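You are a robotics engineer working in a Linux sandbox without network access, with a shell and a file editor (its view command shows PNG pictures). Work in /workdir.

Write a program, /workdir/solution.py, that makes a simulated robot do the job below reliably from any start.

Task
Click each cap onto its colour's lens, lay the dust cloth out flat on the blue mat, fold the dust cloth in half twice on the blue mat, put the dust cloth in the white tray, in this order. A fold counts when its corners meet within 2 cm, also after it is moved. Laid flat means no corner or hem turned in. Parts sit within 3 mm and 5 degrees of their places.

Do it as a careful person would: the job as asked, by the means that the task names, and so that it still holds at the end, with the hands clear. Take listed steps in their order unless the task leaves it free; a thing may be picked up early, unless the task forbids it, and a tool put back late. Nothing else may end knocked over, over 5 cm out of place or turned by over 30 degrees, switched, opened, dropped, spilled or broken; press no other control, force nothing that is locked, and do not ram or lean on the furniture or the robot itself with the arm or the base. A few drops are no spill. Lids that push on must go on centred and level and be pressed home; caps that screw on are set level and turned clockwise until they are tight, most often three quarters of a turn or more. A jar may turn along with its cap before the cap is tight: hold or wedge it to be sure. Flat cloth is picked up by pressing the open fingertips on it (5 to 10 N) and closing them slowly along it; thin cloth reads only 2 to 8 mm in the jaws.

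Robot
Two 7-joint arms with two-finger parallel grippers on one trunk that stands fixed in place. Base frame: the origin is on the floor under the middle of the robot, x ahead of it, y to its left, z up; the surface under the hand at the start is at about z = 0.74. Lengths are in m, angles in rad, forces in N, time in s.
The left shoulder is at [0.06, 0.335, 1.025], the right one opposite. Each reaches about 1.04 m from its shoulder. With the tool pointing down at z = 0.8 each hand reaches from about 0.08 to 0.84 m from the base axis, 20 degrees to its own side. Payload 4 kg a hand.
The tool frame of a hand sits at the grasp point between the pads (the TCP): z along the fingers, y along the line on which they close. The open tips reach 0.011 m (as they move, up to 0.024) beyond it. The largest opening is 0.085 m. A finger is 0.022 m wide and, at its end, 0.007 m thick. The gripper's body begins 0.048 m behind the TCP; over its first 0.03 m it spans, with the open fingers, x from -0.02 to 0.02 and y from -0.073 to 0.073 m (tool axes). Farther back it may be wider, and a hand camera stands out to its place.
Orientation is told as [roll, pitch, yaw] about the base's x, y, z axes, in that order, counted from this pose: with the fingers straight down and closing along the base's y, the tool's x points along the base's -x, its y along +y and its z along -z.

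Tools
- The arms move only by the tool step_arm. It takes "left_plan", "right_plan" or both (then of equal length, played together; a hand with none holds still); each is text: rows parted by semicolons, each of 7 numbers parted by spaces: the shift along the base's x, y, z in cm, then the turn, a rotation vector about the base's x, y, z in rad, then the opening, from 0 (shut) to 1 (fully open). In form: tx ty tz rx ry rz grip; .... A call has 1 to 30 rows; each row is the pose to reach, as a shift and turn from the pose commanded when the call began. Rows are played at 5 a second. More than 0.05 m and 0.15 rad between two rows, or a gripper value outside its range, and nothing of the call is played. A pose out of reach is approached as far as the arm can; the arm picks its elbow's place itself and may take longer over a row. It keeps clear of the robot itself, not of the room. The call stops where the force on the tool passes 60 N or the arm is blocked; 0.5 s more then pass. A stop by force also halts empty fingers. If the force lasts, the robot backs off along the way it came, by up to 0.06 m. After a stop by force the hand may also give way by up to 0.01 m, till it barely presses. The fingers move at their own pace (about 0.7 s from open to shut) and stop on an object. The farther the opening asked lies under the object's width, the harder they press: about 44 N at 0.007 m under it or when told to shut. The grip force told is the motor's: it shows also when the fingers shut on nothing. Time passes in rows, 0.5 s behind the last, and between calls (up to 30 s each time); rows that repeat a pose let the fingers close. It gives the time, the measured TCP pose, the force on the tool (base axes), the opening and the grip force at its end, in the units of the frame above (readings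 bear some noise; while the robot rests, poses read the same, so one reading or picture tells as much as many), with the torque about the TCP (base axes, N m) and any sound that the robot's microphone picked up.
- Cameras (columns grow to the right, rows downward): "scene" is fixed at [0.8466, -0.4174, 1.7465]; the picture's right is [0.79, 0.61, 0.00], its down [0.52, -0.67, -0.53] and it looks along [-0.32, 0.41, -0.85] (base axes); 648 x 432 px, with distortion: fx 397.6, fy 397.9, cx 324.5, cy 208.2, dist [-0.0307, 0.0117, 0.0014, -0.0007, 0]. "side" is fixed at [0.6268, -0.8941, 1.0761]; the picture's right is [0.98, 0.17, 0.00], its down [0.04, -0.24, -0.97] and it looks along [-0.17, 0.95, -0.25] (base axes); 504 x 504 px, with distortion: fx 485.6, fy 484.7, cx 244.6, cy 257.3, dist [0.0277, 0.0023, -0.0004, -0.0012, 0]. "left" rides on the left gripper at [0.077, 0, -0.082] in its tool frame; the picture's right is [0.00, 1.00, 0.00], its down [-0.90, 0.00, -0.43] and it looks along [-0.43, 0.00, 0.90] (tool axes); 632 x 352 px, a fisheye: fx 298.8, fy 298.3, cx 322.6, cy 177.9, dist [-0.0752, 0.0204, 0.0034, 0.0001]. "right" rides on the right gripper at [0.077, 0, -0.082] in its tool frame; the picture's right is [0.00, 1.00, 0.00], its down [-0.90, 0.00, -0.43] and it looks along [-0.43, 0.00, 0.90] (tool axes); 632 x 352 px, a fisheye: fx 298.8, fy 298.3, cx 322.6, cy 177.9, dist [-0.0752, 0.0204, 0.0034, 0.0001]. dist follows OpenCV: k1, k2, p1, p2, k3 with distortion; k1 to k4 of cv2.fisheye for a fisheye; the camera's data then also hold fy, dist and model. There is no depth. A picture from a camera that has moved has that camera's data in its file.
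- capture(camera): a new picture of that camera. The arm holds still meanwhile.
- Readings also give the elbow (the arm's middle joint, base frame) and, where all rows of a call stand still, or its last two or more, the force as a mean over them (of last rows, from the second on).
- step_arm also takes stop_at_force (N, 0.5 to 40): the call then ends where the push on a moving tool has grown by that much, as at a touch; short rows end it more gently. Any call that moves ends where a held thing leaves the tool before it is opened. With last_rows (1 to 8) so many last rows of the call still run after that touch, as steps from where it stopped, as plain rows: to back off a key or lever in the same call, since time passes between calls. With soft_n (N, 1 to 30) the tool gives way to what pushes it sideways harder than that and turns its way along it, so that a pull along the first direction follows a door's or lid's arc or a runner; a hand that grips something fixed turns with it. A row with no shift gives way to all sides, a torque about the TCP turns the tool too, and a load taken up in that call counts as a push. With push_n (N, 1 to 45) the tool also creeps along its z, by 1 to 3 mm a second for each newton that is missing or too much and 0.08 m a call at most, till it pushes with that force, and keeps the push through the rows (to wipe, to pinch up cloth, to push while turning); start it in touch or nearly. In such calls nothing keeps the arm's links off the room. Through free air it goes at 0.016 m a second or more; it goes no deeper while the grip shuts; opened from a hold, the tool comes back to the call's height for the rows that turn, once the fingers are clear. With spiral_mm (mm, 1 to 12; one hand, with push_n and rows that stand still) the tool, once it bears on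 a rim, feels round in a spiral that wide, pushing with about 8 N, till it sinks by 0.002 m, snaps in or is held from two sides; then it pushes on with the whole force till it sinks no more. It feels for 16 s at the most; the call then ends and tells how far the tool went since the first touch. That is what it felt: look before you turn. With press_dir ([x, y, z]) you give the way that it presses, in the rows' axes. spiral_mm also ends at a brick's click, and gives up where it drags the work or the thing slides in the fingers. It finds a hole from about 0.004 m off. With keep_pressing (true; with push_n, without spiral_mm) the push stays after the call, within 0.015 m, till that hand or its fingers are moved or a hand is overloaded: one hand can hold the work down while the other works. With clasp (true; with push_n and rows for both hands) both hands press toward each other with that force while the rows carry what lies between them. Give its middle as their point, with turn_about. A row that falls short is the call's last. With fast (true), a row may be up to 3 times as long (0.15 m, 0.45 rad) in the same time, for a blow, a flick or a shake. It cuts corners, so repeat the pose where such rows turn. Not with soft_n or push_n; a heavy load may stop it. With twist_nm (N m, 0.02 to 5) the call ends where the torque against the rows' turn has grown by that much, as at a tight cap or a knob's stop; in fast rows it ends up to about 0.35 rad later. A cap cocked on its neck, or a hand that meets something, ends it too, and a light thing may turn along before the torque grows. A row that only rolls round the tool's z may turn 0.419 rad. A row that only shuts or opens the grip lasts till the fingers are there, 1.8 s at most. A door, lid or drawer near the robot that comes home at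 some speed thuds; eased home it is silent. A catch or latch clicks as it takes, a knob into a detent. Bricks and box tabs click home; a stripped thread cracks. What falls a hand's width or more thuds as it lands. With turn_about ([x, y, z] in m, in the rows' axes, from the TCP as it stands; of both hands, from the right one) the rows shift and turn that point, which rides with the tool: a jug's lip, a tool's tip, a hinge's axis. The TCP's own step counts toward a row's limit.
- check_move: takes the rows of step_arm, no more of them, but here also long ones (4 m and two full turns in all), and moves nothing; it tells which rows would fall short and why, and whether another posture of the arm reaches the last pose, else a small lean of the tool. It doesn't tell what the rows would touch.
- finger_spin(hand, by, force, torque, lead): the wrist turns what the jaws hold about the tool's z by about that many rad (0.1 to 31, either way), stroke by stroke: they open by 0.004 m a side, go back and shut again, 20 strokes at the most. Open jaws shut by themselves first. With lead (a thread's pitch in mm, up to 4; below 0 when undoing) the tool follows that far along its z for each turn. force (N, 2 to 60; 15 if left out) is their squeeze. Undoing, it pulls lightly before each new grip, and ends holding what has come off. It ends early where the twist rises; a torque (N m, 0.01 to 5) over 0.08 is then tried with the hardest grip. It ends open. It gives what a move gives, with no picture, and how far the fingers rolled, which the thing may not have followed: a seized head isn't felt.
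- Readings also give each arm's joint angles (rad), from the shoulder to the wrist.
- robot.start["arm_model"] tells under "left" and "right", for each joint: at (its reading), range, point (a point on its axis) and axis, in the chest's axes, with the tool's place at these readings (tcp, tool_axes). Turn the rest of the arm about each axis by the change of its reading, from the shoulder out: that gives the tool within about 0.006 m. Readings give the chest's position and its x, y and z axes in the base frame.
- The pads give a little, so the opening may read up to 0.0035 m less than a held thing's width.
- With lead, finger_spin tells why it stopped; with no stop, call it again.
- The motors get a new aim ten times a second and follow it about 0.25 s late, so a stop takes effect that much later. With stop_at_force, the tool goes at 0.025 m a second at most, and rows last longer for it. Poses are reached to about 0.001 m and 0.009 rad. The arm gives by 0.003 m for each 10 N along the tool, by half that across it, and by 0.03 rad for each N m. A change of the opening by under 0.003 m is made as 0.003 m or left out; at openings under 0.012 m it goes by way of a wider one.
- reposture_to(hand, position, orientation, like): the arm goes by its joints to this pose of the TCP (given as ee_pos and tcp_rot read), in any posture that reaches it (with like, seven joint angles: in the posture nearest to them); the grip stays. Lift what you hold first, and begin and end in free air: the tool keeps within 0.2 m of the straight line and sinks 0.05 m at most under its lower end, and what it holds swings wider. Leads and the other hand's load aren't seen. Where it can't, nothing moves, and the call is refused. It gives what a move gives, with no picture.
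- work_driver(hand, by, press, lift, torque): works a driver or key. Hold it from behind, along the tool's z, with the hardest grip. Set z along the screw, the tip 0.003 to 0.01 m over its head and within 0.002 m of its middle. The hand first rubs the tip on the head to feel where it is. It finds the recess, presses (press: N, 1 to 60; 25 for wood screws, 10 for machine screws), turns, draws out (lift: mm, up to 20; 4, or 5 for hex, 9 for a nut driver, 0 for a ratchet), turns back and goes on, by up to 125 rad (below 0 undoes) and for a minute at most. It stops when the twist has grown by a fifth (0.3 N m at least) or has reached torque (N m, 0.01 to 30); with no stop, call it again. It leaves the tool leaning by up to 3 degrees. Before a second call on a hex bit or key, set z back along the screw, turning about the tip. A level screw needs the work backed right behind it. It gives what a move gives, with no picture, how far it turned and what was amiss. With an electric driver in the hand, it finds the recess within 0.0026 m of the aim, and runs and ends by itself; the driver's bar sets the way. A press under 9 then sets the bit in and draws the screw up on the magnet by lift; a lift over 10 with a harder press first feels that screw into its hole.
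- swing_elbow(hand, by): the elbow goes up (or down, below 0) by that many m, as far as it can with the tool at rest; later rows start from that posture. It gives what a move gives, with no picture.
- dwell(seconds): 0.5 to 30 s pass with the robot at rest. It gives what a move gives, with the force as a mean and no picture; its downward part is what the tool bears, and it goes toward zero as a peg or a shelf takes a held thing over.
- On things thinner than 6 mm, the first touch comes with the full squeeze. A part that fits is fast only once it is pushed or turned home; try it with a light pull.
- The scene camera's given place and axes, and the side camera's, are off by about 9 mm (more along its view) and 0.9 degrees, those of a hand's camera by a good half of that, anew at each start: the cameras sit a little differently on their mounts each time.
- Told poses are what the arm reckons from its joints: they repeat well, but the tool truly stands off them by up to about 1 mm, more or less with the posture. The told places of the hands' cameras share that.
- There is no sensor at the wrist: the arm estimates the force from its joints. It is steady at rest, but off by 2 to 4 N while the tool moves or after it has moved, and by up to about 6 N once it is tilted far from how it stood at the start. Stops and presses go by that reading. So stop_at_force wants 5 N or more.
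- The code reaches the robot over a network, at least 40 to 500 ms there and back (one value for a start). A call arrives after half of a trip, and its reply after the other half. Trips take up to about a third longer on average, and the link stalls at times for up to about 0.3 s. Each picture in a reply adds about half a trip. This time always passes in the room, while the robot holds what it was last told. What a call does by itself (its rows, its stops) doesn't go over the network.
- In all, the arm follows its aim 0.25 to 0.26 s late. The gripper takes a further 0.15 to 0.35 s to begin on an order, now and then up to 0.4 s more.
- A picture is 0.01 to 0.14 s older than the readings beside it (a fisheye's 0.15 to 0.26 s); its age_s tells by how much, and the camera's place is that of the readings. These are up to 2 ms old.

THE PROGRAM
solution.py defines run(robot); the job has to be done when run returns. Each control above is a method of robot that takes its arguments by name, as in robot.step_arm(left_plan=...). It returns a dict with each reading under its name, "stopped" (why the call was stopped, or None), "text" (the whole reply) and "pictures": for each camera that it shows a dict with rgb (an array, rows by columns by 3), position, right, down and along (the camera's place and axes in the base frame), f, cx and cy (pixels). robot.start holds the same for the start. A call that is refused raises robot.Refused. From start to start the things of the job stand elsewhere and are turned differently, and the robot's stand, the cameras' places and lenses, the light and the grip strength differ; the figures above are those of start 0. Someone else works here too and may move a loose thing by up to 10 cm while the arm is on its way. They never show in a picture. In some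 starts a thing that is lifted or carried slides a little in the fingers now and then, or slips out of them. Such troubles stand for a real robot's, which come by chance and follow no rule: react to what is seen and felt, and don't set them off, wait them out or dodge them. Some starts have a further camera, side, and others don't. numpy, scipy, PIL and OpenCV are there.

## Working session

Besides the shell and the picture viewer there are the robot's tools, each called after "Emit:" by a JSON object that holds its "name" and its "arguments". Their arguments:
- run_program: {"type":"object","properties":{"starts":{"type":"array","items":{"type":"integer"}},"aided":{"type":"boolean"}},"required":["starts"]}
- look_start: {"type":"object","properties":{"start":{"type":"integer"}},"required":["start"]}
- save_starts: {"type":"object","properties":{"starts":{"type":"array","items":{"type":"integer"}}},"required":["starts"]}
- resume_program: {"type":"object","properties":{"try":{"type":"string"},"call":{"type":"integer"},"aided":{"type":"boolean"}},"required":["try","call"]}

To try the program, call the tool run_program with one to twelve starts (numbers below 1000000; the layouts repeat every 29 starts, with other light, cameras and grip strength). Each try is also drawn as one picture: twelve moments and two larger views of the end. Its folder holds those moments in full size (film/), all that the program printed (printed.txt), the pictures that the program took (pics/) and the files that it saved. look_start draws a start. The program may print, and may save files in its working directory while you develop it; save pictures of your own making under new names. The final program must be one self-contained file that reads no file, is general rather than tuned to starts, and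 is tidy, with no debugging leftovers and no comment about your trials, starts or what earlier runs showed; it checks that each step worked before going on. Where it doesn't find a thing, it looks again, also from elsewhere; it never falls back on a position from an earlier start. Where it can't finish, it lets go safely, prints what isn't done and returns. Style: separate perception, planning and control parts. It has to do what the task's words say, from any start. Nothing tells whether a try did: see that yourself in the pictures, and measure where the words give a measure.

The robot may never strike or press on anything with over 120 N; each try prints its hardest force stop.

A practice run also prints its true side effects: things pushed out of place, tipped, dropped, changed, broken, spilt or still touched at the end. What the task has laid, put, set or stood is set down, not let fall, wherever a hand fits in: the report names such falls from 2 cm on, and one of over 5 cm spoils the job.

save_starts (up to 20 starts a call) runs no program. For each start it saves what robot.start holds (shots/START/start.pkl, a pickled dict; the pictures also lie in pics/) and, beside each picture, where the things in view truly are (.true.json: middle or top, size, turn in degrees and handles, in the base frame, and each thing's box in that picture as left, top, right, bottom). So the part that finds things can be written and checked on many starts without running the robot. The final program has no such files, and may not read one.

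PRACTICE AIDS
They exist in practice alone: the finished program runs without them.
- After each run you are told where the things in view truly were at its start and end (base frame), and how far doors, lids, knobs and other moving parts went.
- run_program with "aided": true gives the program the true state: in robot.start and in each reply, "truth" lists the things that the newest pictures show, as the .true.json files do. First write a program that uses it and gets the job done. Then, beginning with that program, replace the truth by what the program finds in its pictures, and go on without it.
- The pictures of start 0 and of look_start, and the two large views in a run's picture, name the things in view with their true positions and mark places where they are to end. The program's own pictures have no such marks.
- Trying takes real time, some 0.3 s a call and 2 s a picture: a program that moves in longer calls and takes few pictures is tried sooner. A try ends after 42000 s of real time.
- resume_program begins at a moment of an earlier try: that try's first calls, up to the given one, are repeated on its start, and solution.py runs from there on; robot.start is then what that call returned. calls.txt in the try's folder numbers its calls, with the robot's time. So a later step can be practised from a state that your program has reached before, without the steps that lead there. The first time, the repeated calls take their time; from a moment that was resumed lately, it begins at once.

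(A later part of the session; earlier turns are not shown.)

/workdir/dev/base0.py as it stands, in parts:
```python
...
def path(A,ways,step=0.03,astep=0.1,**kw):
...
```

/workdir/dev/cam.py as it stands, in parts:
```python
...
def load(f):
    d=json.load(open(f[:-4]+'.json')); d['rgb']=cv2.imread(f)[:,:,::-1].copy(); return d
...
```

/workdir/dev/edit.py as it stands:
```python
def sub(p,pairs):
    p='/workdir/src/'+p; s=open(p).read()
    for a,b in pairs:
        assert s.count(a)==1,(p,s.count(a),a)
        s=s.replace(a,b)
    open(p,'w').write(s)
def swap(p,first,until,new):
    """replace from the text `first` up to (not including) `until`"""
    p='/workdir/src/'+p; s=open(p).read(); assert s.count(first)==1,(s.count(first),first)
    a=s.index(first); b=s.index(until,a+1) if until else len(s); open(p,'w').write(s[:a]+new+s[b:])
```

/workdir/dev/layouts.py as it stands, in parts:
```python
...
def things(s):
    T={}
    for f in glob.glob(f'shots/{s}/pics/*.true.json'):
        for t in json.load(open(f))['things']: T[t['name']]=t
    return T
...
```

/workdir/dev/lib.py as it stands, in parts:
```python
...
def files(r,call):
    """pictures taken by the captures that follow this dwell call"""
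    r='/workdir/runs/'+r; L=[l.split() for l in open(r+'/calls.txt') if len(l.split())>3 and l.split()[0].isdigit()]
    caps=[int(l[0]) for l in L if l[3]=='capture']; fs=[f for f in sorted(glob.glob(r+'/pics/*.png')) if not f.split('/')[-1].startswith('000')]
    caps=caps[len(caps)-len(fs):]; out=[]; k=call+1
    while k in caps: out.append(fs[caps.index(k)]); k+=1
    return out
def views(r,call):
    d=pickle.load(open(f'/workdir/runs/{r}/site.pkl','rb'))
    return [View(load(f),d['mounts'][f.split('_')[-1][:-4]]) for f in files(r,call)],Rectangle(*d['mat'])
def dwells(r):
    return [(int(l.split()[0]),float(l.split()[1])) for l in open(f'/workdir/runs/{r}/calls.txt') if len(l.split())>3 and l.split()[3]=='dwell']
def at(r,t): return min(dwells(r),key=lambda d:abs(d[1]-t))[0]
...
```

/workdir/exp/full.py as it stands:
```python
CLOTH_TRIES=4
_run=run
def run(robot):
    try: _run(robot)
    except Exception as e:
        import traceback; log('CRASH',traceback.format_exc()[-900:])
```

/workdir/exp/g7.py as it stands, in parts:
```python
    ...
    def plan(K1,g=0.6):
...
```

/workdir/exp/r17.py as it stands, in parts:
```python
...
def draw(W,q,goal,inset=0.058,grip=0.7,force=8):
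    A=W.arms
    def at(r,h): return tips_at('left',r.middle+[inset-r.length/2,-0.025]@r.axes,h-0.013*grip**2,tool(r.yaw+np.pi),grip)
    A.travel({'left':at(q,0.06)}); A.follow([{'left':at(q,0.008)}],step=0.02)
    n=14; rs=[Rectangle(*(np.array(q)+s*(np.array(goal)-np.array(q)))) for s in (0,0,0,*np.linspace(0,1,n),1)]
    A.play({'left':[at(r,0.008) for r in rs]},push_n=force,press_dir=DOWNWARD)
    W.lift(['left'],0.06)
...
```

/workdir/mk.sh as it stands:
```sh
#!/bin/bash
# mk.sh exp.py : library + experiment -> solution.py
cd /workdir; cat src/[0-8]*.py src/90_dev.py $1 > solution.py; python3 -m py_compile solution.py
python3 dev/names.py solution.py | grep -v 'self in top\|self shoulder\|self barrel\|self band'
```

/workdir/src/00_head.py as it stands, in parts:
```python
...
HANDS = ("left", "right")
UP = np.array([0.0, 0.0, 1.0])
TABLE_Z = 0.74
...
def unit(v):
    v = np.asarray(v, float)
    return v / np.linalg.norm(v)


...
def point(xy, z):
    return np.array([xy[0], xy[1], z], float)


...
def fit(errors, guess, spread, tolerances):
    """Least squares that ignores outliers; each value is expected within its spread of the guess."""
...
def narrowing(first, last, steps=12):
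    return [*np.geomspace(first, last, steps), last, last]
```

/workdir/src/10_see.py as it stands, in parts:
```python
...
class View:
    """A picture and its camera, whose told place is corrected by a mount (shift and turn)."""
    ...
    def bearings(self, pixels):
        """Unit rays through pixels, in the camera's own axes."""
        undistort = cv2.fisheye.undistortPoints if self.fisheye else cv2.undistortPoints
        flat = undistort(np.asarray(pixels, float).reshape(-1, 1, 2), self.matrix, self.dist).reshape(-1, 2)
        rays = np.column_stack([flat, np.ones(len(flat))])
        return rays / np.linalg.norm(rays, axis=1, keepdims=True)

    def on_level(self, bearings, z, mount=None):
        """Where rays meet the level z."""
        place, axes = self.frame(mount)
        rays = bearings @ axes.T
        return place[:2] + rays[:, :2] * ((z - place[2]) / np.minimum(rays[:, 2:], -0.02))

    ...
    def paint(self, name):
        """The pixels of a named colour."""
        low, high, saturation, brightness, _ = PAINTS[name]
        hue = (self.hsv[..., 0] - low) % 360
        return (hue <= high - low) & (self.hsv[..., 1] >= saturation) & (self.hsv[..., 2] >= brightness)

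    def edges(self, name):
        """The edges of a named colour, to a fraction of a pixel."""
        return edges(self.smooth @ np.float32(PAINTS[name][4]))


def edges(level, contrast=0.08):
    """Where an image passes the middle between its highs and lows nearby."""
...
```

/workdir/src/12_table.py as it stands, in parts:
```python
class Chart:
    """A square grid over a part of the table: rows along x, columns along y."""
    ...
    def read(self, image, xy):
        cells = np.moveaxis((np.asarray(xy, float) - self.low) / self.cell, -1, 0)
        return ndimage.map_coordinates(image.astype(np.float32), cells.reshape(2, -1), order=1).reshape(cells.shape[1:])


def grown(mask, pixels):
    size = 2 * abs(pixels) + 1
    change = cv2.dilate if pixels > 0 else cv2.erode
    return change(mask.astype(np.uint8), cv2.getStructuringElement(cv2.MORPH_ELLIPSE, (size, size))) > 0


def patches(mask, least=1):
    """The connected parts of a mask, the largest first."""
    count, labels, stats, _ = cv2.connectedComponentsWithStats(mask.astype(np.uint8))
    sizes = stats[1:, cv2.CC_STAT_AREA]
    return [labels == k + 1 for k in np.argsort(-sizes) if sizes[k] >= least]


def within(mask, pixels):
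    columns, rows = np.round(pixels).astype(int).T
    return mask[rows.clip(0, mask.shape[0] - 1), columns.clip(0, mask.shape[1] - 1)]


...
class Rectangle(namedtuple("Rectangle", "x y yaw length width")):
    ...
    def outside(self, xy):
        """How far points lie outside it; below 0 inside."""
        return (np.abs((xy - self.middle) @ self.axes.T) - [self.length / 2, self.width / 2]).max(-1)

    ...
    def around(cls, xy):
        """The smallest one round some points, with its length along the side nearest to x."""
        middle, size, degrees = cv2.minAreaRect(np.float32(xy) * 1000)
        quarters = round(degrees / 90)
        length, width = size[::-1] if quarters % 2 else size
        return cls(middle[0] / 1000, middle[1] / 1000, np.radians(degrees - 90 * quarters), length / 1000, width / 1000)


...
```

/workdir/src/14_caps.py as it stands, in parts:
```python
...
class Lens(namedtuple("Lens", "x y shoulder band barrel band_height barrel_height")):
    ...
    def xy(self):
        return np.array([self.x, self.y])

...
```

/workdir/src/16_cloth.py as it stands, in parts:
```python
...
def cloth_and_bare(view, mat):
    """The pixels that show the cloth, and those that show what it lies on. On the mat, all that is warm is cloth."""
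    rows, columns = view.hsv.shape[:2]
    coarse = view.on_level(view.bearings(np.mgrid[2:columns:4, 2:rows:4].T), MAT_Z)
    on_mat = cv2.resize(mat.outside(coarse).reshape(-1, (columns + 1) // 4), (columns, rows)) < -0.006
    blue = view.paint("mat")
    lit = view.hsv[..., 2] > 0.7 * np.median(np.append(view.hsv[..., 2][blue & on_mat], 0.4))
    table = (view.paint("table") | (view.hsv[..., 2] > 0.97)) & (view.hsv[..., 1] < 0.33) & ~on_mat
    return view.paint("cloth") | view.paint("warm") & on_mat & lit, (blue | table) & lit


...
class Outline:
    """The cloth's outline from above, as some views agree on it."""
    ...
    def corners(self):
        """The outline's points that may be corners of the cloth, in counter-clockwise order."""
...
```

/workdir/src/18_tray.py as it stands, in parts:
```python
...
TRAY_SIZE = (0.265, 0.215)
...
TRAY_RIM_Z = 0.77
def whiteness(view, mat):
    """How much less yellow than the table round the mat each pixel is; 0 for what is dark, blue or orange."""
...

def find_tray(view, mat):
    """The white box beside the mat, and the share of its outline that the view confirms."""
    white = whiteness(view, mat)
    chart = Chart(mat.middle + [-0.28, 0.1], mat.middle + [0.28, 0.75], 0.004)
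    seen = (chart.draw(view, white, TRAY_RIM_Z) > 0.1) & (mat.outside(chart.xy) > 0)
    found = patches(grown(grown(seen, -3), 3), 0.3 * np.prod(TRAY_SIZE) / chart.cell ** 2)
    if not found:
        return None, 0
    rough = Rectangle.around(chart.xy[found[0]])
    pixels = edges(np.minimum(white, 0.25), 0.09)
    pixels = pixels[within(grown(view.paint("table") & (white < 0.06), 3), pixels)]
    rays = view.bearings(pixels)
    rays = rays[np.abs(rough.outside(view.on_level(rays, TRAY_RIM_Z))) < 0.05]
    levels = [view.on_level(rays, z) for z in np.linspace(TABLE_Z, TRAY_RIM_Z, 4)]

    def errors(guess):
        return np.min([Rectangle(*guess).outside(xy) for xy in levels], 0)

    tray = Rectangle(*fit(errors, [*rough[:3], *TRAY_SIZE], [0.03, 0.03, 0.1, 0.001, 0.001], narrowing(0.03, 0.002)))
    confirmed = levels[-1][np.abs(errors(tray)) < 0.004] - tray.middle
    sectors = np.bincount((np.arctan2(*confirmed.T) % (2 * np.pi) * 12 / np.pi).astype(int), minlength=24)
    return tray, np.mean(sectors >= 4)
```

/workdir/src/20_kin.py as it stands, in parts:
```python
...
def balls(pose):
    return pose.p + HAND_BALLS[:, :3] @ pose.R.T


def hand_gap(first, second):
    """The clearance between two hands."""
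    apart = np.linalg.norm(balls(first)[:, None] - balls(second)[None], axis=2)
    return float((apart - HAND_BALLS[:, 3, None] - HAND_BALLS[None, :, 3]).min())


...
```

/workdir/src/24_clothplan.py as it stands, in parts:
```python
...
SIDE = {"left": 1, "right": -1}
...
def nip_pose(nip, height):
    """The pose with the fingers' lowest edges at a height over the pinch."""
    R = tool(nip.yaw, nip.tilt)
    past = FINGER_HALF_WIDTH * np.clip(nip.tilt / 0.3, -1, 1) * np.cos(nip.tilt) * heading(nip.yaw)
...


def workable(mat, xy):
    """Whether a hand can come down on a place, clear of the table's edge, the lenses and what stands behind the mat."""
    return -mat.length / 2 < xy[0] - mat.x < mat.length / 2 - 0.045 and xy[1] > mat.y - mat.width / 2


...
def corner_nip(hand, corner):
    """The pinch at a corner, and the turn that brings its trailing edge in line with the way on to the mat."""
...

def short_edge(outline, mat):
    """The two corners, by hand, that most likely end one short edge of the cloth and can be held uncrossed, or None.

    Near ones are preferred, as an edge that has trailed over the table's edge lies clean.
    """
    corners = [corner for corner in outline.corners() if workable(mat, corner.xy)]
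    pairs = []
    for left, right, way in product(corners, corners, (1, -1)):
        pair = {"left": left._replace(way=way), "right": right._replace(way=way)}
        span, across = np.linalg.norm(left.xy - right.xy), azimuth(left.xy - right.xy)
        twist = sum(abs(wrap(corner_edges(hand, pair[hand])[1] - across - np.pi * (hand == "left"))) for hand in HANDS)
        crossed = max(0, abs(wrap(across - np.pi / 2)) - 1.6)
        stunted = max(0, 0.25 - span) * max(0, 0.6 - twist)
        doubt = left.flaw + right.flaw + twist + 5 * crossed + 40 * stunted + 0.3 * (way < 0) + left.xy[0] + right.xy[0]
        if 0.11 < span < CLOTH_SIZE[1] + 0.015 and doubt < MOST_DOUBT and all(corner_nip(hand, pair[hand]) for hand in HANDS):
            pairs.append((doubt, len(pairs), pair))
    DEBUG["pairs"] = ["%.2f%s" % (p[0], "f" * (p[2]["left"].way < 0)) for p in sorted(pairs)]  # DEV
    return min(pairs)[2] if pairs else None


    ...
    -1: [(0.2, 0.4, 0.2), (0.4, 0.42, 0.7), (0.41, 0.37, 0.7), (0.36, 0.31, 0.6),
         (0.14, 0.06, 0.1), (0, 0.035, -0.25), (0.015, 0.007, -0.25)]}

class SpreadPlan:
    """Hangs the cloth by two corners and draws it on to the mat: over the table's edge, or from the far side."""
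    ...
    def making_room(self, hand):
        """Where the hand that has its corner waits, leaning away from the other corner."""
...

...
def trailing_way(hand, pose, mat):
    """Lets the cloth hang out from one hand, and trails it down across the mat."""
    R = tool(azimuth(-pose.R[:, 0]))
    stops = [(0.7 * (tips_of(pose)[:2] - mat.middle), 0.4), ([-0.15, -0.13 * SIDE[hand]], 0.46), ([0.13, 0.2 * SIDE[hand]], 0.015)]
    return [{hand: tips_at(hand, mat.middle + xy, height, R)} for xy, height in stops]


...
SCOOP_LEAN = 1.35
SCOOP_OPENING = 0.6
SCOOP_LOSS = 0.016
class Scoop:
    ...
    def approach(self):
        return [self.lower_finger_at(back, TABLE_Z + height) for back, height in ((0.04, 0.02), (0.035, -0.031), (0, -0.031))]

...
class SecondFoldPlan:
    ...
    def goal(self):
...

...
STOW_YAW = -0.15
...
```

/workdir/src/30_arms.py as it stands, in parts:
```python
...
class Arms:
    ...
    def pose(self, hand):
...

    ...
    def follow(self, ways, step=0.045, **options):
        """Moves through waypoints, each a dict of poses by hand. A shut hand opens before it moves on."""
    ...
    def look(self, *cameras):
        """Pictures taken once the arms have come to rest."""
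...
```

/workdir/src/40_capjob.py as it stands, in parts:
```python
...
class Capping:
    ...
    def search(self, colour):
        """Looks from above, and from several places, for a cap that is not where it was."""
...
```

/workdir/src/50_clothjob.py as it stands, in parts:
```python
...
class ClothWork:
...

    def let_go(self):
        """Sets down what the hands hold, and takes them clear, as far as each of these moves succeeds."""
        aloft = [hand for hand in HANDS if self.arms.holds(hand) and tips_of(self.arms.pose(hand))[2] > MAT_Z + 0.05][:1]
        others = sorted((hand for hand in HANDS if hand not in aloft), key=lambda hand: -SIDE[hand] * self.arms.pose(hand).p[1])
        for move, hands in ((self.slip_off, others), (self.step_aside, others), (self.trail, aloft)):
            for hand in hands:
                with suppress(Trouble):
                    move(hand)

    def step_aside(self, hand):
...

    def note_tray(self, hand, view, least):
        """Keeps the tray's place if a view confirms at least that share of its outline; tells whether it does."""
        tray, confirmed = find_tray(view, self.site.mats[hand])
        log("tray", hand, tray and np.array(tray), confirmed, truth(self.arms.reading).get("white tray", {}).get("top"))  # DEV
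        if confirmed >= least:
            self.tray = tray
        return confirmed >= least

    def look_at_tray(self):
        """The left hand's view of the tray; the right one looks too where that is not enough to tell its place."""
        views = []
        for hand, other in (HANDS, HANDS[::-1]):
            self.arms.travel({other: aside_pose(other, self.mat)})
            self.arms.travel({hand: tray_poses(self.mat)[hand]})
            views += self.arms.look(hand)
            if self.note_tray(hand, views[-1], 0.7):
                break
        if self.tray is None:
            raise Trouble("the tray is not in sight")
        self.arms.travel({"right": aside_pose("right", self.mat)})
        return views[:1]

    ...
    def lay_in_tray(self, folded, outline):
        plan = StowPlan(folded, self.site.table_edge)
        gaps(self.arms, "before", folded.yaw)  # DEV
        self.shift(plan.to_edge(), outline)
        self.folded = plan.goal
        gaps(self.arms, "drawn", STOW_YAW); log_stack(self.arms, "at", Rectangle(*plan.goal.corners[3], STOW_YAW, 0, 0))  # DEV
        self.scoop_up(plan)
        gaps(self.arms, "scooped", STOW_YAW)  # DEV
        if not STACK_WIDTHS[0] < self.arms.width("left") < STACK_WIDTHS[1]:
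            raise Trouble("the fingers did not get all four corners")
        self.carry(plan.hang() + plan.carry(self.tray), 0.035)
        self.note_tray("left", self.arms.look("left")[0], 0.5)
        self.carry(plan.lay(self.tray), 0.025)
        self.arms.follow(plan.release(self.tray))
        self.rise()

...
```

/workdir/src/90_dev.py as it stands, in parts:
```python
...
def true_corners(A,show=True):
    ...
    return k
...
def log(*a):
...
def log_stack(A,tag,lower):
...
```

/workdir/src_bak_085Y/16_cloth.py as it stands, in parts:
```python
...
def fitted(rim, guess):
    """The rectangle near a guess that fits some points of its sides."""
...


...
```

View /workdir/v/a.png

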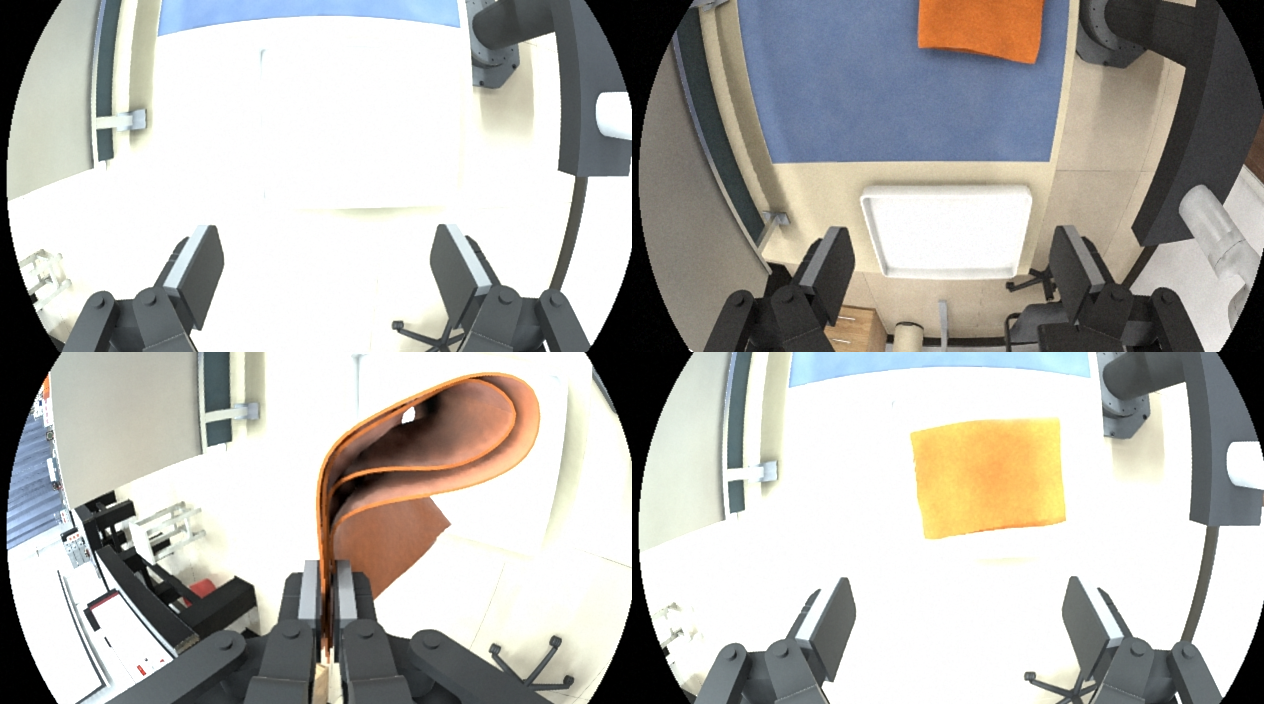

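```bash
cd /workdir; cp -r src src_bak_162; cat dev/edit.py; python3 - <<'P'
import sys; sys.path.insert(0,'dev')
from edit import *
swap('src/18_tray.py','def find_tray','ZZZZ','') if 0 else None
s=open('src/18_tray.py').read()
i=s.index('def find_tray')
s=s[:i]+'''def fit_tray(view, rays, guess):
    """The tray near a guess whose silhouette some rays graze, and the share of its outline that they confirm."""
    rays = rays[np.abs(guess.outside(view.on_level(rays, TRAY_RIM_Z))) < 0.05]
    levels = [view.on_level(rays, z) for z in np.linspace(TABLE_Z, TRAY_RIM_Z, 4)]

    def errors(values):
        return np.min([Rectangle(*values).outside(xy) for xy in levels], 0)

    tray = Rectangle(*fit(errors, guess, [0.03, 0.03, 0.1, 0.001, 0.001], narrowing(0.03, 0.002)))
    confirmed = levels[-1][np.abs(errors(tray)) < 0.004] - tray.middle
    sectors = np.bincount((np.arctan2(*confirmed.T) % (2 * np.pi) * 12 / np.pi).astype(int), minlength=24)
    return tray, np.mean(sectors >= 4)


def find_tray(view, mat):
    """The white box beside the mat, of which a part may be hidden, and the share of its outline that the view confirms."""
    white = whiteness(view, mat)
    chart = Chart(mat.middle + [-0.28, 0.1], mat.middle + [0.28, 0.75], 0.004)
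    seen = (chart.draw(view, white, TRAY_RIM_Z) > 0.1) & (mat.outside(chart.xy) > 0)
    found = patches(grown(grown(seen, -3), 3), 0.15 * np.prod(TRAY_SIZE) / chart.cell ** 2)
    pixels = edges(np.minimum(white, 0.25), 0.09)
    pixels = pixels[within(grown(view.paint("table") & (white < 0.06), 3), pixels)]
    if not found or not len(pixels):
        return None, 0
    rough, rays = Rectangle.around(chart.xy[found[0]]), view.bearings(pixels)
    hidden = np.subtract(TRAY_SIZE, rough[3:]) / 2
    guesses = [Rectangle(*(rough.middle + hidden * signs @ rough.axes), rough.yaw, *TRAY_SIZE) for signs in product((1, -1), (1, -1))]
    return max((fit_tray(view, rays, guess) for guess in guesses), key=lambda fitted: fitted[1])
'''
open('src/18_tray.py','w').write(s)
sub('src/16_cloth.py',[('''    table = (view.paint("table") | (view.hsv[..., 2] > 0.97)) & (view.hsv[..., 1] < 0.33) & ~on_mat
''','''    white = (view.hsv[..., 2] > 0.97) | (view.hsv[..., 1] < 0.15) & (view.brightness > 0.8)
    table = (view.paint("table") | white) & (view.hsv[..., 1] < 0.33) & ~on_mat
''')])
P
cd dev; cat > t8.py <<'P'
"""tray looks offline: last left-camera looks of each run"""
from lib import *
import re,os
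for d in sys.argv[1:]:
    S=pickle.load(open(f'/workdir/runs/{d}/site.pkl','rb')); out=[]
    for c,t in dwells(d)[-6:]:
        for f in files(d,c):
            h=f.split('_')[-1][:-4]; v=View(load(f),S['mounts'][h])
            if v.told_place[2]<0.98 or v.told_place[1]<S['mat'][1]+0.15: continue
            tr,cf=find_tray(v,Rectangle(*S['mats'][h]))
            out.append(f.split('/')[-1][:5]+(' None' if tr is None else ' %.0f %.0f %.0f %.2f'%(1000*tr.x,1000*tr.y,1000*tr.yaw,cf)))
    print(d,' | '.join(out))
P
python3 t8.py 156_start23 157_start26 158_start23 159_start10 159_start20 159_start23 159_start26 159_start5 160_start1 160_start21 161_start1 161_start24
```

```text
def sub(p,pairs):
    p='/workdir/src/'+p; s=open(p).read()
    for a,b in pairs:
        assert s.count(a)==1,(p,s.count(a),a)
        s=s.replace(a,b)
    open(p,'w').write(s)
def swap(p,first,until,new):
    """replace from the text `first` up to (not including) `until`"""
    p='/workdir/src/'+p; s=open(p).read(); assert s.count(first)==1,(s.count(first),first)
    a=s.index(first); b=s.index(until,a+1) if until else len(s); open(p,'w').write(s[:a]+new+s[b:])
156_start23 299_l 699 344 34 1.00 | 313_l 699 343 35 0.67 | 321_l 699 344 35 1.00
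157_start26 318_l 680 485 53 1.00 | 333_l 682 486 54 0.79 | 340_l 680 486 54 1.00
158_start23 299_l 699 344 35 1.00 | 313_l None | 321_l 699 344 34 1.00
159_start10 254_l 540 614 16 0.29 | 273_l None | 280_l 570 352 113 0.50
159_start20 296_l 613 445 23 1.00 | 310_l 613 446 22 0.83 | 318_l 613 446 23 1.00
159_start23 292_l 700 344 35 1.00 | 306_l 698 344 36 0.67 | 314_l 699 344 35 1.00
159_start26 254_l 680 485 54 1.00 | 269_l 682 486 53 0.79 | 277_l 681 485 54 1.00
159_start5 253_l 597 332 -50 1.00 | 267_l 597 333 -51 0.79 | 275_l 597 332 -50 1.00
160_start1 190_l 640 331 91 1.00 | 205_l 640 330 93 0.75 | 213_l 640 331 91 1.00
160_start21 159_l 629 381 28 1.00 | 174_l 628 381 28 0.71 | 182_l 629 381 28 1.00
161_start1 207_l 640 330 91 1.00 | 221_l 641 330 91 0.79 | 229_l 637 332 103 0.88 | 241_l 637 332 104 1.00
161_start24 209_l 648 489 20 1.00 | 224_l 648 490 19 0.79 | 232_l 648 489 20 1.00Traceback (most recent call last):
  File "<stdin>", line 36, in <module>
  File "/workdir/dev/edit.py", line 2, in sub
    p='/workdir/src/'+p; s=open(p).read()
                           ~~~~^^^
FileNotFoundError: [Errno 2] No such file or directory: '/workdir/src/src/16_cloth.py'
```

```bash
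cd /workdir; python3 - <<'P'
import sys; sys.path.insert(0,'dev')
from edit import *
sub('16_cloth.py',[('''    table = (view.paint("table") | (view.hsv[..., 2] > 0.97)) & (view.hsv[..., 1] < 0.33) & ~on_mat
''','''    white = (view.hsv[..., 2] > 0.97) | (view.hsv[..., 1] < 0.15) & (view.brightness > 0.8)
    table = (view.paint("table") | white) & (view.hsv[..., 1] < 0.33) & ~on_mat
''')])
sub('50_clothjob.py',[('''    def note_tray(self, hand, view, least):
        """Keeps the tray's place if a view confirms at least that share of its outline; tells whether it does."""
''','''    def note_tray(self, hand, view):
        """Keeps the tray's place if a view confirms enough of its outline; tells whether it does."""
'''),('''        if confirmed >= least:
            self.tray = tray
        return confirmed >= least
''','''        if confirmed > 0.65:
            self.tray = tray
        return confirmed > 0.65
'''),('views[-1], 0.7)','views[-1])'),('self.arms.look("left")[0], 0.5)','self.arms.look("left")[0])'),
('''log_stack(self.arms, "at", Rectangle(*plan.goal.corners[3], STOW_YAW, 0, 0))  # DEV''','''log_stack(self.arms, "at", Rectangle(*plan.goal.corners[3], STOW_YAW, 0, 0)); k = true_corners(self.arms, 0); log("  z", k is not None and k[:, 2] - TABLE_Z)  # DEV''')])
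sub('24_clothplan.py',[('SCOOP_OPENING = 0.6','SCOOP_OPENING = 0.72'),('((0.04, 0.02), (0.035, -0.031), (0, -0.031))','((0.04, 0.02), (0.035, -0.04), (0, -0.04))')])
P
grep -n "" runs/161_start27/log.txt | tail -25; grep -n "" runs/161_start7/log.txt | grep -i -B6 -A3 "block" | head -40
```

```text
1:VARIANT 2 2
2: CLOTH overview t25 [493 -85 743] [639 -18.0 743] [752 310 761] [619 244 743]  open 0.39 top 0.775
3: pinch 0.000 ((r c0 w3.2 [-42 -31 -18.4]))
4: CLOTH overview t57 [795 -162 778] [714 31 743] [602 118 743] [595 83 783] 32:54 open 0.35 top 0.783
5:flat? False (- - - -) area 0.336
6: pinch 0.001 ((r c0 w4.8 [-63 -9.4 -47]))
7: CLOTH overview t86 [796 -197 747] [688 63 743] 31:92 32:85 open 0.33 top 0.786
8:flat? False (- - - -) area 0.318
9:spread (2.70f 2.90f 3.85) ([716 189] [608 153])
10: corner right 0.63 moved [-7.0 -6.5] err [-25 4.9]
11: pinch 0.012 ((r c2 w3.2 [2.6 -0.8 2.1]))
12:  STEP t=111.2  (GAP 0.002) l [0.7072, 0.169, 0.9084] F[-1.2, -0.4, 0.0] w0.0852
13: corner left 0.30 moved [-28 12.2] err [61 52]
14:TROUBLE the hands would meet
15: CLOTH then t112 [796 -194 747] [689 64 743] 31:90 32:84 open 0.34 top 0.803
16:  STEP t=114.7  (GAP 0.003) l [0.694, 0.1691, 0.9516] F[-0.4, -1.2, -0.7] w0.0852
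17:TROUBLE the hands would meet
18: CLOTH then t115 [796 -194 747] [689 64 743] 31:90 32:84 open 0.34 top 0.803
19:  STEP t=117.0  (GAP 0.005) r [0.6147, 0.1427, 0.869] F[1.0, -0.1, -0.5] w0.0032
20:TROUBLE the hands would meet
21: CLOTH then t117 [785 -177 750] [685 84 743] 31:97 32:89 open 0.30 top 0.872
22:  STEP t=118.3  (GAP 0.006) l [0.6669, 0.1694, 1.0383] F[-0.4, -0.9, -0.6] w0.0852
23:DONE (folding the cloth putting the cloth in the tray) 118.3000
5:flat? False (- - - -) area 0.388
6: pinch 0.000 ((r c0 w2.7 [-29 17.4 6.0]))
7: CLOTH overview t83 [821 -362 755] [662 -138 761] [575 24 746] [654 -109 743] 31:35 open 0.42 top 0.772
8:flat? False (- - - -) area 0.411
9:spread (3.08f 3.47f) ([593 -167] [827 -358])
10: corner right 0.49 moved [-7.4 4.6] err [-1.1 8.3]
11:  STEP t=89.5 stopped in row 3 (right hand): the arm was blocked (hand on something outside); the commanded pose is now the   r [0.8275, -0.3337, 0.8502] F[-0.5, 0.1, -0.9] w0.0381
12:TROUBLE an arm could not go on
13: CLOTH then t90 [821 -362 755] [662 -138 761] [575 24 746] [654 -109 743] 31:35 open 0.42 top 0.772
14:straighten 101.9000 [-0.981, 0.559, -1.143, 1.531, 0.517, 1.386, 1.367]
```

```bash
cd /workdir; cat dev/t7.py; cd dev; python3 t7.py 2>&1 | tail -40
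```

```text
"""pair choice on the first overview of earlier runs"""
from lib import *
import re
for d in sorted(glob.glob('/workdir/runs/*_start*')):
    r=d.split('/')[-1]
    if int(r[:3])<86: continue
    try: t=open(d+'/log.txt').read(); m=re.search(r'CLOTH overview t(\d+) \[(\d+) (-?[\d.]+) \d+\] \[(\d+) (-?[\d.]+) \d+\].* open 0.[34]',t); v,mat=views(r,at(r,float(m[1])))
    except Exception as e: continue
    if len(v)<2: continue
    p=short_edge(Outline(v,mat),mat); k=np.array(m.groups()[1:],float).reshape(2,2)/1000
    print(r,DEBUG['pairs'][:3],p and [round(1000*np.linalg.norm(p[h].xy-k[i])) for i,h in enumerate(('right','left'))],p and [round(wrap(corner_nip(h,p[h])[0].yaw+corner_nip(h,p[h])[1]),1) for h in HANDS])
086_start4 ['2.41', '3.36f'] [2, 2] [-1.6, -1.6]
086_start6 ['2.40', '3.84', '4.14f'] [4, 2] [-1.6, -1.6]
086_start8 ['2.58', '4.33f'] [1, 2] [-1.6, -1.6]
089_start1 ['2.61', '3.94f'] [2, 5] [-1.6, -1.6]
089_start14 ['2.34', '3.95f'] [2, 2] [-1.9, -1.6]
089_start19 ['2.76', '3.83f'] [4, 0] [-1.6, -1.6]
089_start7 ['2.59', '3.89f'] [2, 2] [-1.7, -1.6]
091_start10 ['2.40'] [1, 1] [-1.6, -1.6]
091_start12 ['2.64', '4.10f'] [1, 3] [-1.6, -1.6]
091_start15 ['2.59', '3.96f'] [4, 4] [-1.6, -1.6]
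091_start16 ['2.35', '4.08f'] [0, 2] [-1.6, -1.6]
091_start18 ['2.42', '3.35f'] [4, 2] [-1.6, -1.6]
091_start2 ['2.32', '3.59', '4.01f'] [3, 3] [-1.6, -1.6]
091_start3 ['2.48', '4.00f'] [1, 1] [-1.6, -1.6]
091_start5 ['2.38', '4.02f', '4.32f'] [1, 2] [-1.6, -1.6]
091_start9 ['2.38', '3.94', '4.14f'] [1, 2] [-1.6, -1.6]
122_start10 ['2.47'] [3, 0] [-1.6, -1.6]
122_start18 ['2.33', '3.24f'] [4, 3] [-1.6, -1.6]
122_start20 ['2.34', '3.94f'] [2, 1] [-1.6, -1.6]
122_start23 ['2.52', '4.08f'] [2, 2] [-1.6, -1.6]
122_start26 ['2.28', '3.88f'] [0, 1] [-1.6, -1.6]
122_start3 ['2.59', '3.91f'] [2, 1] [-1.6, -1.6]
159_start10 ['2.43'] [3, 1] [-1.6, -1.6]
159_start20 ['2.30', '3.66', '3.92f'] [0, 1] [-1.6, -1.6]
159_start23 ['2.57', '3.95f'] [2, 1] [-1.6, -1.6]
159_start26 ['2.44', '4.01f'] [1, 1] [-1.6, -1.6]
159_start3 ['2.51', '3.69f'] [2, 1] [-1.6, -1.6]
159_start5 ['2.45', '3.76', '4.12f'] [1, 2] [-1.6, -1.6]
160_start1 ['2.56', '3.91f'] [2, 3] [-1.6, -1.6]
160_start14 ['2.41', '3.88f'] [3, 3] [-1.9, -1.6]
160_start21 ['2.68', '4.38f'] [2, 2] [-1.6, -1.6]
160_start24 ['2.52', '3.80f'] [2, 1] [-1.6, -1.6]
160_start27 ['2.06', '4.32f'] [1, 1] [-1.6, -1.6]
160_start7 ['2.52', '3.84f'] [1, 2] [-1.7, -1.6]
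161_start1 ['2.69', '3.99f'] [2, 5] [-1.6, -1.6]
161_start12 ['3.97f'] [419, 347] [-1.6, -1.4]
161_start14 ['2.25', '3.94f'] [3, 1] [-1.9, -1.6]
161_start24 ['2.44', '3.72f'] [2, 1] [-1.6, -1.6]
161_start27 ['2.40', '4.08f'] [4, 2] [-1.6, -1.6]
161_start7 ['2.43'] [1, 1] [-1.9, -1.6]
```

```bash
cd /workdir; head -5 runs/161_start12/log.txt; python3 - <<'P'
import sys; sys.path.insert(0,'dev')
from edit import *
sub('24_clothplan.py',[('''    return -mat.length / 2 < xy[0] - mat.x < mat.length / 2 - 0.045 and xy[1] > mat.y - mat.width / 2
''','''    ahead, left = xy - mat.middle
    return -mat.length / 2 < ahead < mat.length / 2 - 0.045 and left > -mat.width / 2 + 0.07 * (ahead > 0.04)
'''),
('''all(corner_nip(hand, pair[hand]) for hand in HANDS):
''','''can_hold(pair, mat):
'''),
('''def short_edge(outline, mat):''','''def can_hold(pair, mat):
    """Whether both hands reach their corners, the left one while the right one has its own."""
    if not all(corner_nip(hand, pair[hand]) for hand in HANDS):
        return False
    plan = SpreadPlan(pair, mat)
    return all(hand_gap(nip_pose(plan.nips["left"], height), plan.making_room("right")) > 0.004 for height in (0, 0.05, 0.14))


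def short_edge(outline, mat):'''),
('''         (0.14, 0.06, 0.1), (0, 0.035, -0.25), (0.015, 0.007, -0.25)]}''','''         (0.17, 0.06, 0.1), (0.03, 0.035, -0.25), (0.045, 0.007, -0.25)]}'''),
('''([-0.15, -0.13 * SIDE[hand]], 0.46), ([0.13, 0.2 * SIDE[hand]], 0.015)]''','''([-0.17, -0.15 * SIDE[hand]], 0.46), ([0.1, 0.15 * SIDE[hand]], 0.015)]''')])
sub('50_clothjob.py',[('''        aloft = [hand for hand in HANDS if self.arms.holds''','''        with suppress(Trouble):
            self.part_hands()
        aloft = [hand for hand in HANDS if self.arms.holds'''),
('''    def let_go(self):
        """Sets down''','''    def part_hands(self):
        poses = self.arms.poses()
        if hand_gap(*poses.values()) < 0.03:
            apart = unit(point(balls(poses["left"]).mean(0) - balls(poses["right"]).mean(0), 0))
            self.arms.follow([{hand: pose._replace(p=pose.p + 0.02 * (SIDE[hand] * apart + UP)) for hand, pose in poses.items()}])

    def let_go(self):
        """Sets down''')])
P
cd dev; python3 t7.py 2>&1 | awk '{print $1,$2,$3,$4,$5,$6}' | column -c 200
```

```text
VARIANT 6 0
 CLOTH overview t26 [620 -258 743] [764 -175 743] [842 159 762] [714 82 743]  open 0.39 top 0.774
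 pinch 0.000 ((r c0 w2.9 [-18.1 -0.5 0.3]))
 CLOTH overview t59 [791 -237 743] [630 -42 744] [524 104 743] [581 11.0 763] 31:75 open 0.38 top 0.786
flat? False (- - - -) area 0.370bash: column: command not found
```

```bash
cd /workdir/dev; python3 t7.py 2>&1 | sed 's/_start/\//' | awk '{printf "%s %s; ", $1, $2} END {print ""}'; cd ..; ./mk.sh exp/full.py
```

```text
086/0 ['2.36',; 086/11 ['2.54']; 086/13 ['2.33',; 086/17 ['2.24']; 086/21 ['2.58',; 086/4 ['2.41',; 086/6 ['2.40',; 086/8 ['2.58']; 089/1 ['2.61',; 089/14 ['2.34']; 089/19 ['2.76']; 089/7 ['2.59']; 091/10 ['2.40']; 091/12 ['2.64']; 091/15 ['2.59']; 091/16 ['2.35']; 091/18 ['2.42',; 091/2 ['2.32',; 091/3 ['2.48']; 091/5 ['2.38',; 091/9 ['2.38']; 122/10 ['2.47']; 122/18 ['2.33',; 122/20 ['2.34']; 122/23 ['2.52']; 122/26 ['2.28',; 122/3 ['2.59']; 159/10 ['2.43']; 159/20 ['2.30']; 159/23 ['2.57']; 159/26 ['2.44',; 159/3 ['2.51']; 159/5 ['2.45',; 160/1 ['2.56',; 160/14 ['2.41']; 160/21 ['2.68',; 160/24 ['2.52']; 160/27 ['2.06',; 160/7 ['2.52']; 161/1 ['2.69',; 161/12 []; 161/14 ['2.25']; 161/24 ['2.44']; 161/27 ['2.40']; 161/7 ['2.43']; 
```

```bash
cd /workdir/dev; grep -m1 overview ../runs/091_start12/log.txt; python3 - <<'P'
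from lib import *
ims=[]
for r in ('091_start12','161_start12'):
    import re
    t=open(f'../runs/{r}/log.txt').read(); m=re.search(r'CLOTH overview t(\d+)',t)
    v,mat=views(r,at(r,float(m[1]))); o=Outline(v,mat); print(r,np.round(mat,3),[(np.round(k.xy,3),round(k.flaw,2),workable(mat,k.xy)) for k in o.corners()])
    ims.append(np.hstack([x.rgb[:,:,::-1] for x in v]))
cv2.imwrite('../v/a.png',np.vstack(ims))
P
```

```text
 CLOTH overview t26 [620 -258 743] [764 -175 743] [842 159 762] [714 82 743]  open 0.39 top 0.774
091_start12 [ 0.676 -0.012 -0.001  0.458  0.497] [(array([ 0.621, -0.258]), np.float64(0.2), np.True_), (array([ 0.706, -0.255]), np.float64(0.38), np.True_), (array([ 0.764, -0.178]), np.float64(0.3), np.True_), (array([0.855, 0.16 ]), np.float64(1.17), np.True_), (array([0.742, 0.143]), np.float64(0.23), np.True_)]
161_start12 [ 0.675 -0.012  0.001  0.458  0.497] [(array([ 0.621, -0.261]), np.float64(0.16), np.False_), (array([ 0.705, -0.254]), np.float64(0.49), np.True_), (array([ 0.763, -0.178]), np.float64(0.39), np.True_), (array([0.857, 0.159]), np.float64(1.1), np.True_), (array([0.741, 0.143]), np.float64(0.22), np.True_)]
```

View /workdir/v/a.png

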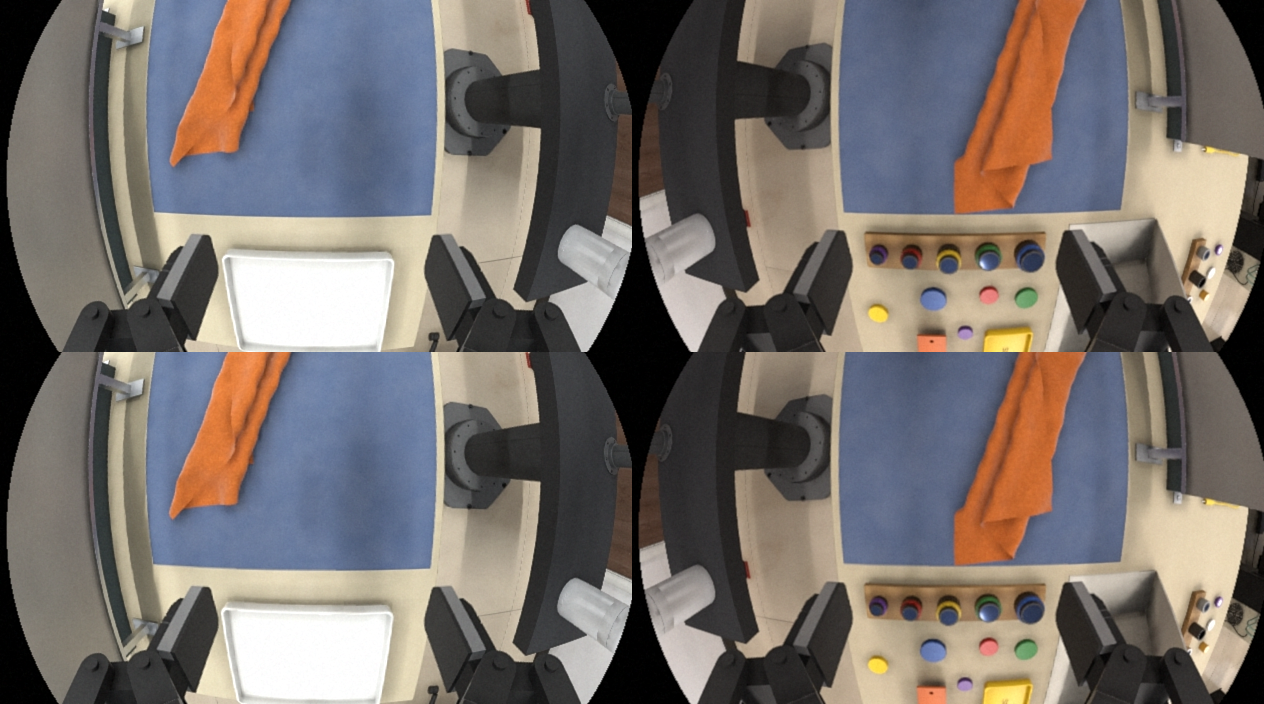

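```bash
cd /workdir/dev; cat layouts.py | head -20; python3 - <<'P'
from lib import *
for s in range(29):
    t=things(s); m=np.array(t['blue mat']['top'][:2]); k=np.array(t['dust cloth']['own_corners'])[:,:2]-m
    print(s,np.round(1000*k).astype(int).tolist())
P
```

```text
import json,numpy as np,glob
def things(s):
    T={}
    for f in glob.glob(f'shots/{s}/pics/*.true.json'):
        for t in json.load(open(f))['things']: T[t['name']]=t
    return T
if __name__=='__main__':
  for s in range(29):
    T=things(s); t=T['white tray']; m=T['blue mat']
    t['top']=t.get('top') or t.get('centre'); x,y,_=t['top']
    a=np.array([x-0.08,y+0.07,0.92])-[0.06,-0.335,1.025]; b=np.array([x-0.08,y-0.075,0.76])-[0.06,-0.335,1.025]
    print(s,t['top'],t['yaw'],m['top'][1],'start %.3f end %.3f'%(np.linalg.norm(a),np.linalg.norm(b)))Traceback (most recent call last):
  File "<stdin>", line 3, in <module>
KeyError: 'blue mat'
```

```bash
cd /workdir; python3 - <<'P'
import sys; sys.path.insert(0,'dev')
from lib import *
for s in range(29):
    t=things(s); m=np.array(t['blue mat']['top'][:2]); k=np.array(t['dust cloth']['own_corners'])[:,:2]-m; tr=t['white tray']
    print(s,'%.0f'%(1000*m[1]),np.round(1000*k).astype(int).tolist(),'tray',np.round(1000*(np.array((tr.get('top') or tr['centre'])[:2])-m)),tr['yaw'])
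P
```

```text
0 90 [[-203, -143], [-44, -102], [121, 200], [-21, 159]] tray [-57. 400.] -83.0
1 -60 [[-127, -139], [33, -101], [206, 197], [61, 160]] tray [-32. 389.] -85.0
2 -60 [[-178, -205], [-23, -152], [123, 159], [-19, 109]] tray [-17. 399.] -93.0
3 40 [[-165, -162], [-18, -89], [83, 240], [-48, 171]] tray [ -2. 396.] -91.0
4 -60 [[-169, -134], [-7, -107], [187, 178], [40, 151]] tray [-85. 388.] -94.0
5 -60 [[-148, -202], [9, -154], [164, 152], [21, 107]] tray [-78. 390.] -93.0
6 -110 [[-135, -154], [19, -95], [146, 225], [8, 167]] tray [ 45. 398.] -89.0
7 -110 [[-114, -208], [17, -109], [50, 235], [-65, 141]] tray [  0. 401.] -87.0
8 90 [[-147, -165], [8, -113], [151, 201], [10, 150]] tray [-83. 400.] -88.0
9 -60 [[-160, -176], [-13, -107], [95, 220], [-39, 154]] tray [-94. 389.] -91.0
10 -10 [[-121, -194], [12, -96], [47, 247], [-70, 154]] tray [-73. 400.] -89.0
11 40 [[-141, -220], [1, -137], [85, 196], [-44, 119]] tray [-72. 378.] -91.0
12 -10 [[-55, -248], [89, -165], [167, 169], [39, 92]] tray [-35. 413.] -91.0
13 -10 [[-186, -144], [-25, -109], [150, 186], [7, 150]] tray [-29. 394.] -96.0
14 -110 [[-139, -236], [-4, -141], [41, 202], [-78, 111]] tray [-21. 383.] -86.0
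15 40 [[-64, -220], [77, -133], [141, 204], [17, 122]] tray [-52. 388.] -96.0
16 -60 [[-94, -181], [54, -107], [155, 220], [22, 152]] tray [-95. 375.] -90.0
17 90 [[-147, -238], [-2, -162], [91, 170], [-40, 98]] tray [-26. 395.] -91.0
18 90 [[-169, -164], [-6, -138], [197, 136], [43, 118]] tray [-62. 387.] -92.0
19 40 [[-100, -247], [29, -146], [57, 198], [-56, 102]] tray [-14. 374.] -90.0
20 40 [[-189, -218], [-40, -154], [80, 171], [-57, 108]] tray [-62. 405.] -89.0
21 -10 [[-123, -185], [31, -136], [181, 176], [39, 127]] tray [-46. 389.] -88.0
22 90 [[-144, -223], [3, -153], [113, 175], [-22, 108]] tray [-93. 390.] -90.0
23 -60 [[-88, -196], [43, -99], [79, 245], [-37, 152]] tray [ 23. 403.] -88.0
24 90 [[-122, -188], [37, -151], [210, 147], [65, 110]] tray [-26. 399.] -89.0
25 -60 [[-69, -227], [75, -145], [154, 191], [26, 113]] tray [  9. 412.] -89.0
26 90 [[-190, -192], [-33, -146], [125, 160], [-17, 115]] tray [  5. 395.] -87.0
27 90 [[-182, -175], [-36, -108], [77, 220], [-56, 154]] tray [-13. 397.] -97.0
28 -60 [[-125, -181], [25, -118], [149, 204], [12, 143]] tray [ 15. 393.] -93.0
```

```bash
cd /workdir; python3 - <<'P'
import sys; sys.path.insert(0,'dev')
from edit import *
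sub('24_clothplan.py',[('left > -mat.width / 2 + 0.07 * (ahead > 0.04)','left + mat.width / 2 > (0.06 if ahead > 0.04 else -0.02)')])
P
cd dev; python3 t7.py 2>&1 | grep start12; cd ..; ./mk.sh exp/full.py
```

```text
091_start12 ['2.64'] [1, 3] [-1.6, -1.6]
161_start12 ['2.58'] [3, 3] [-1.7, -1.6]
```

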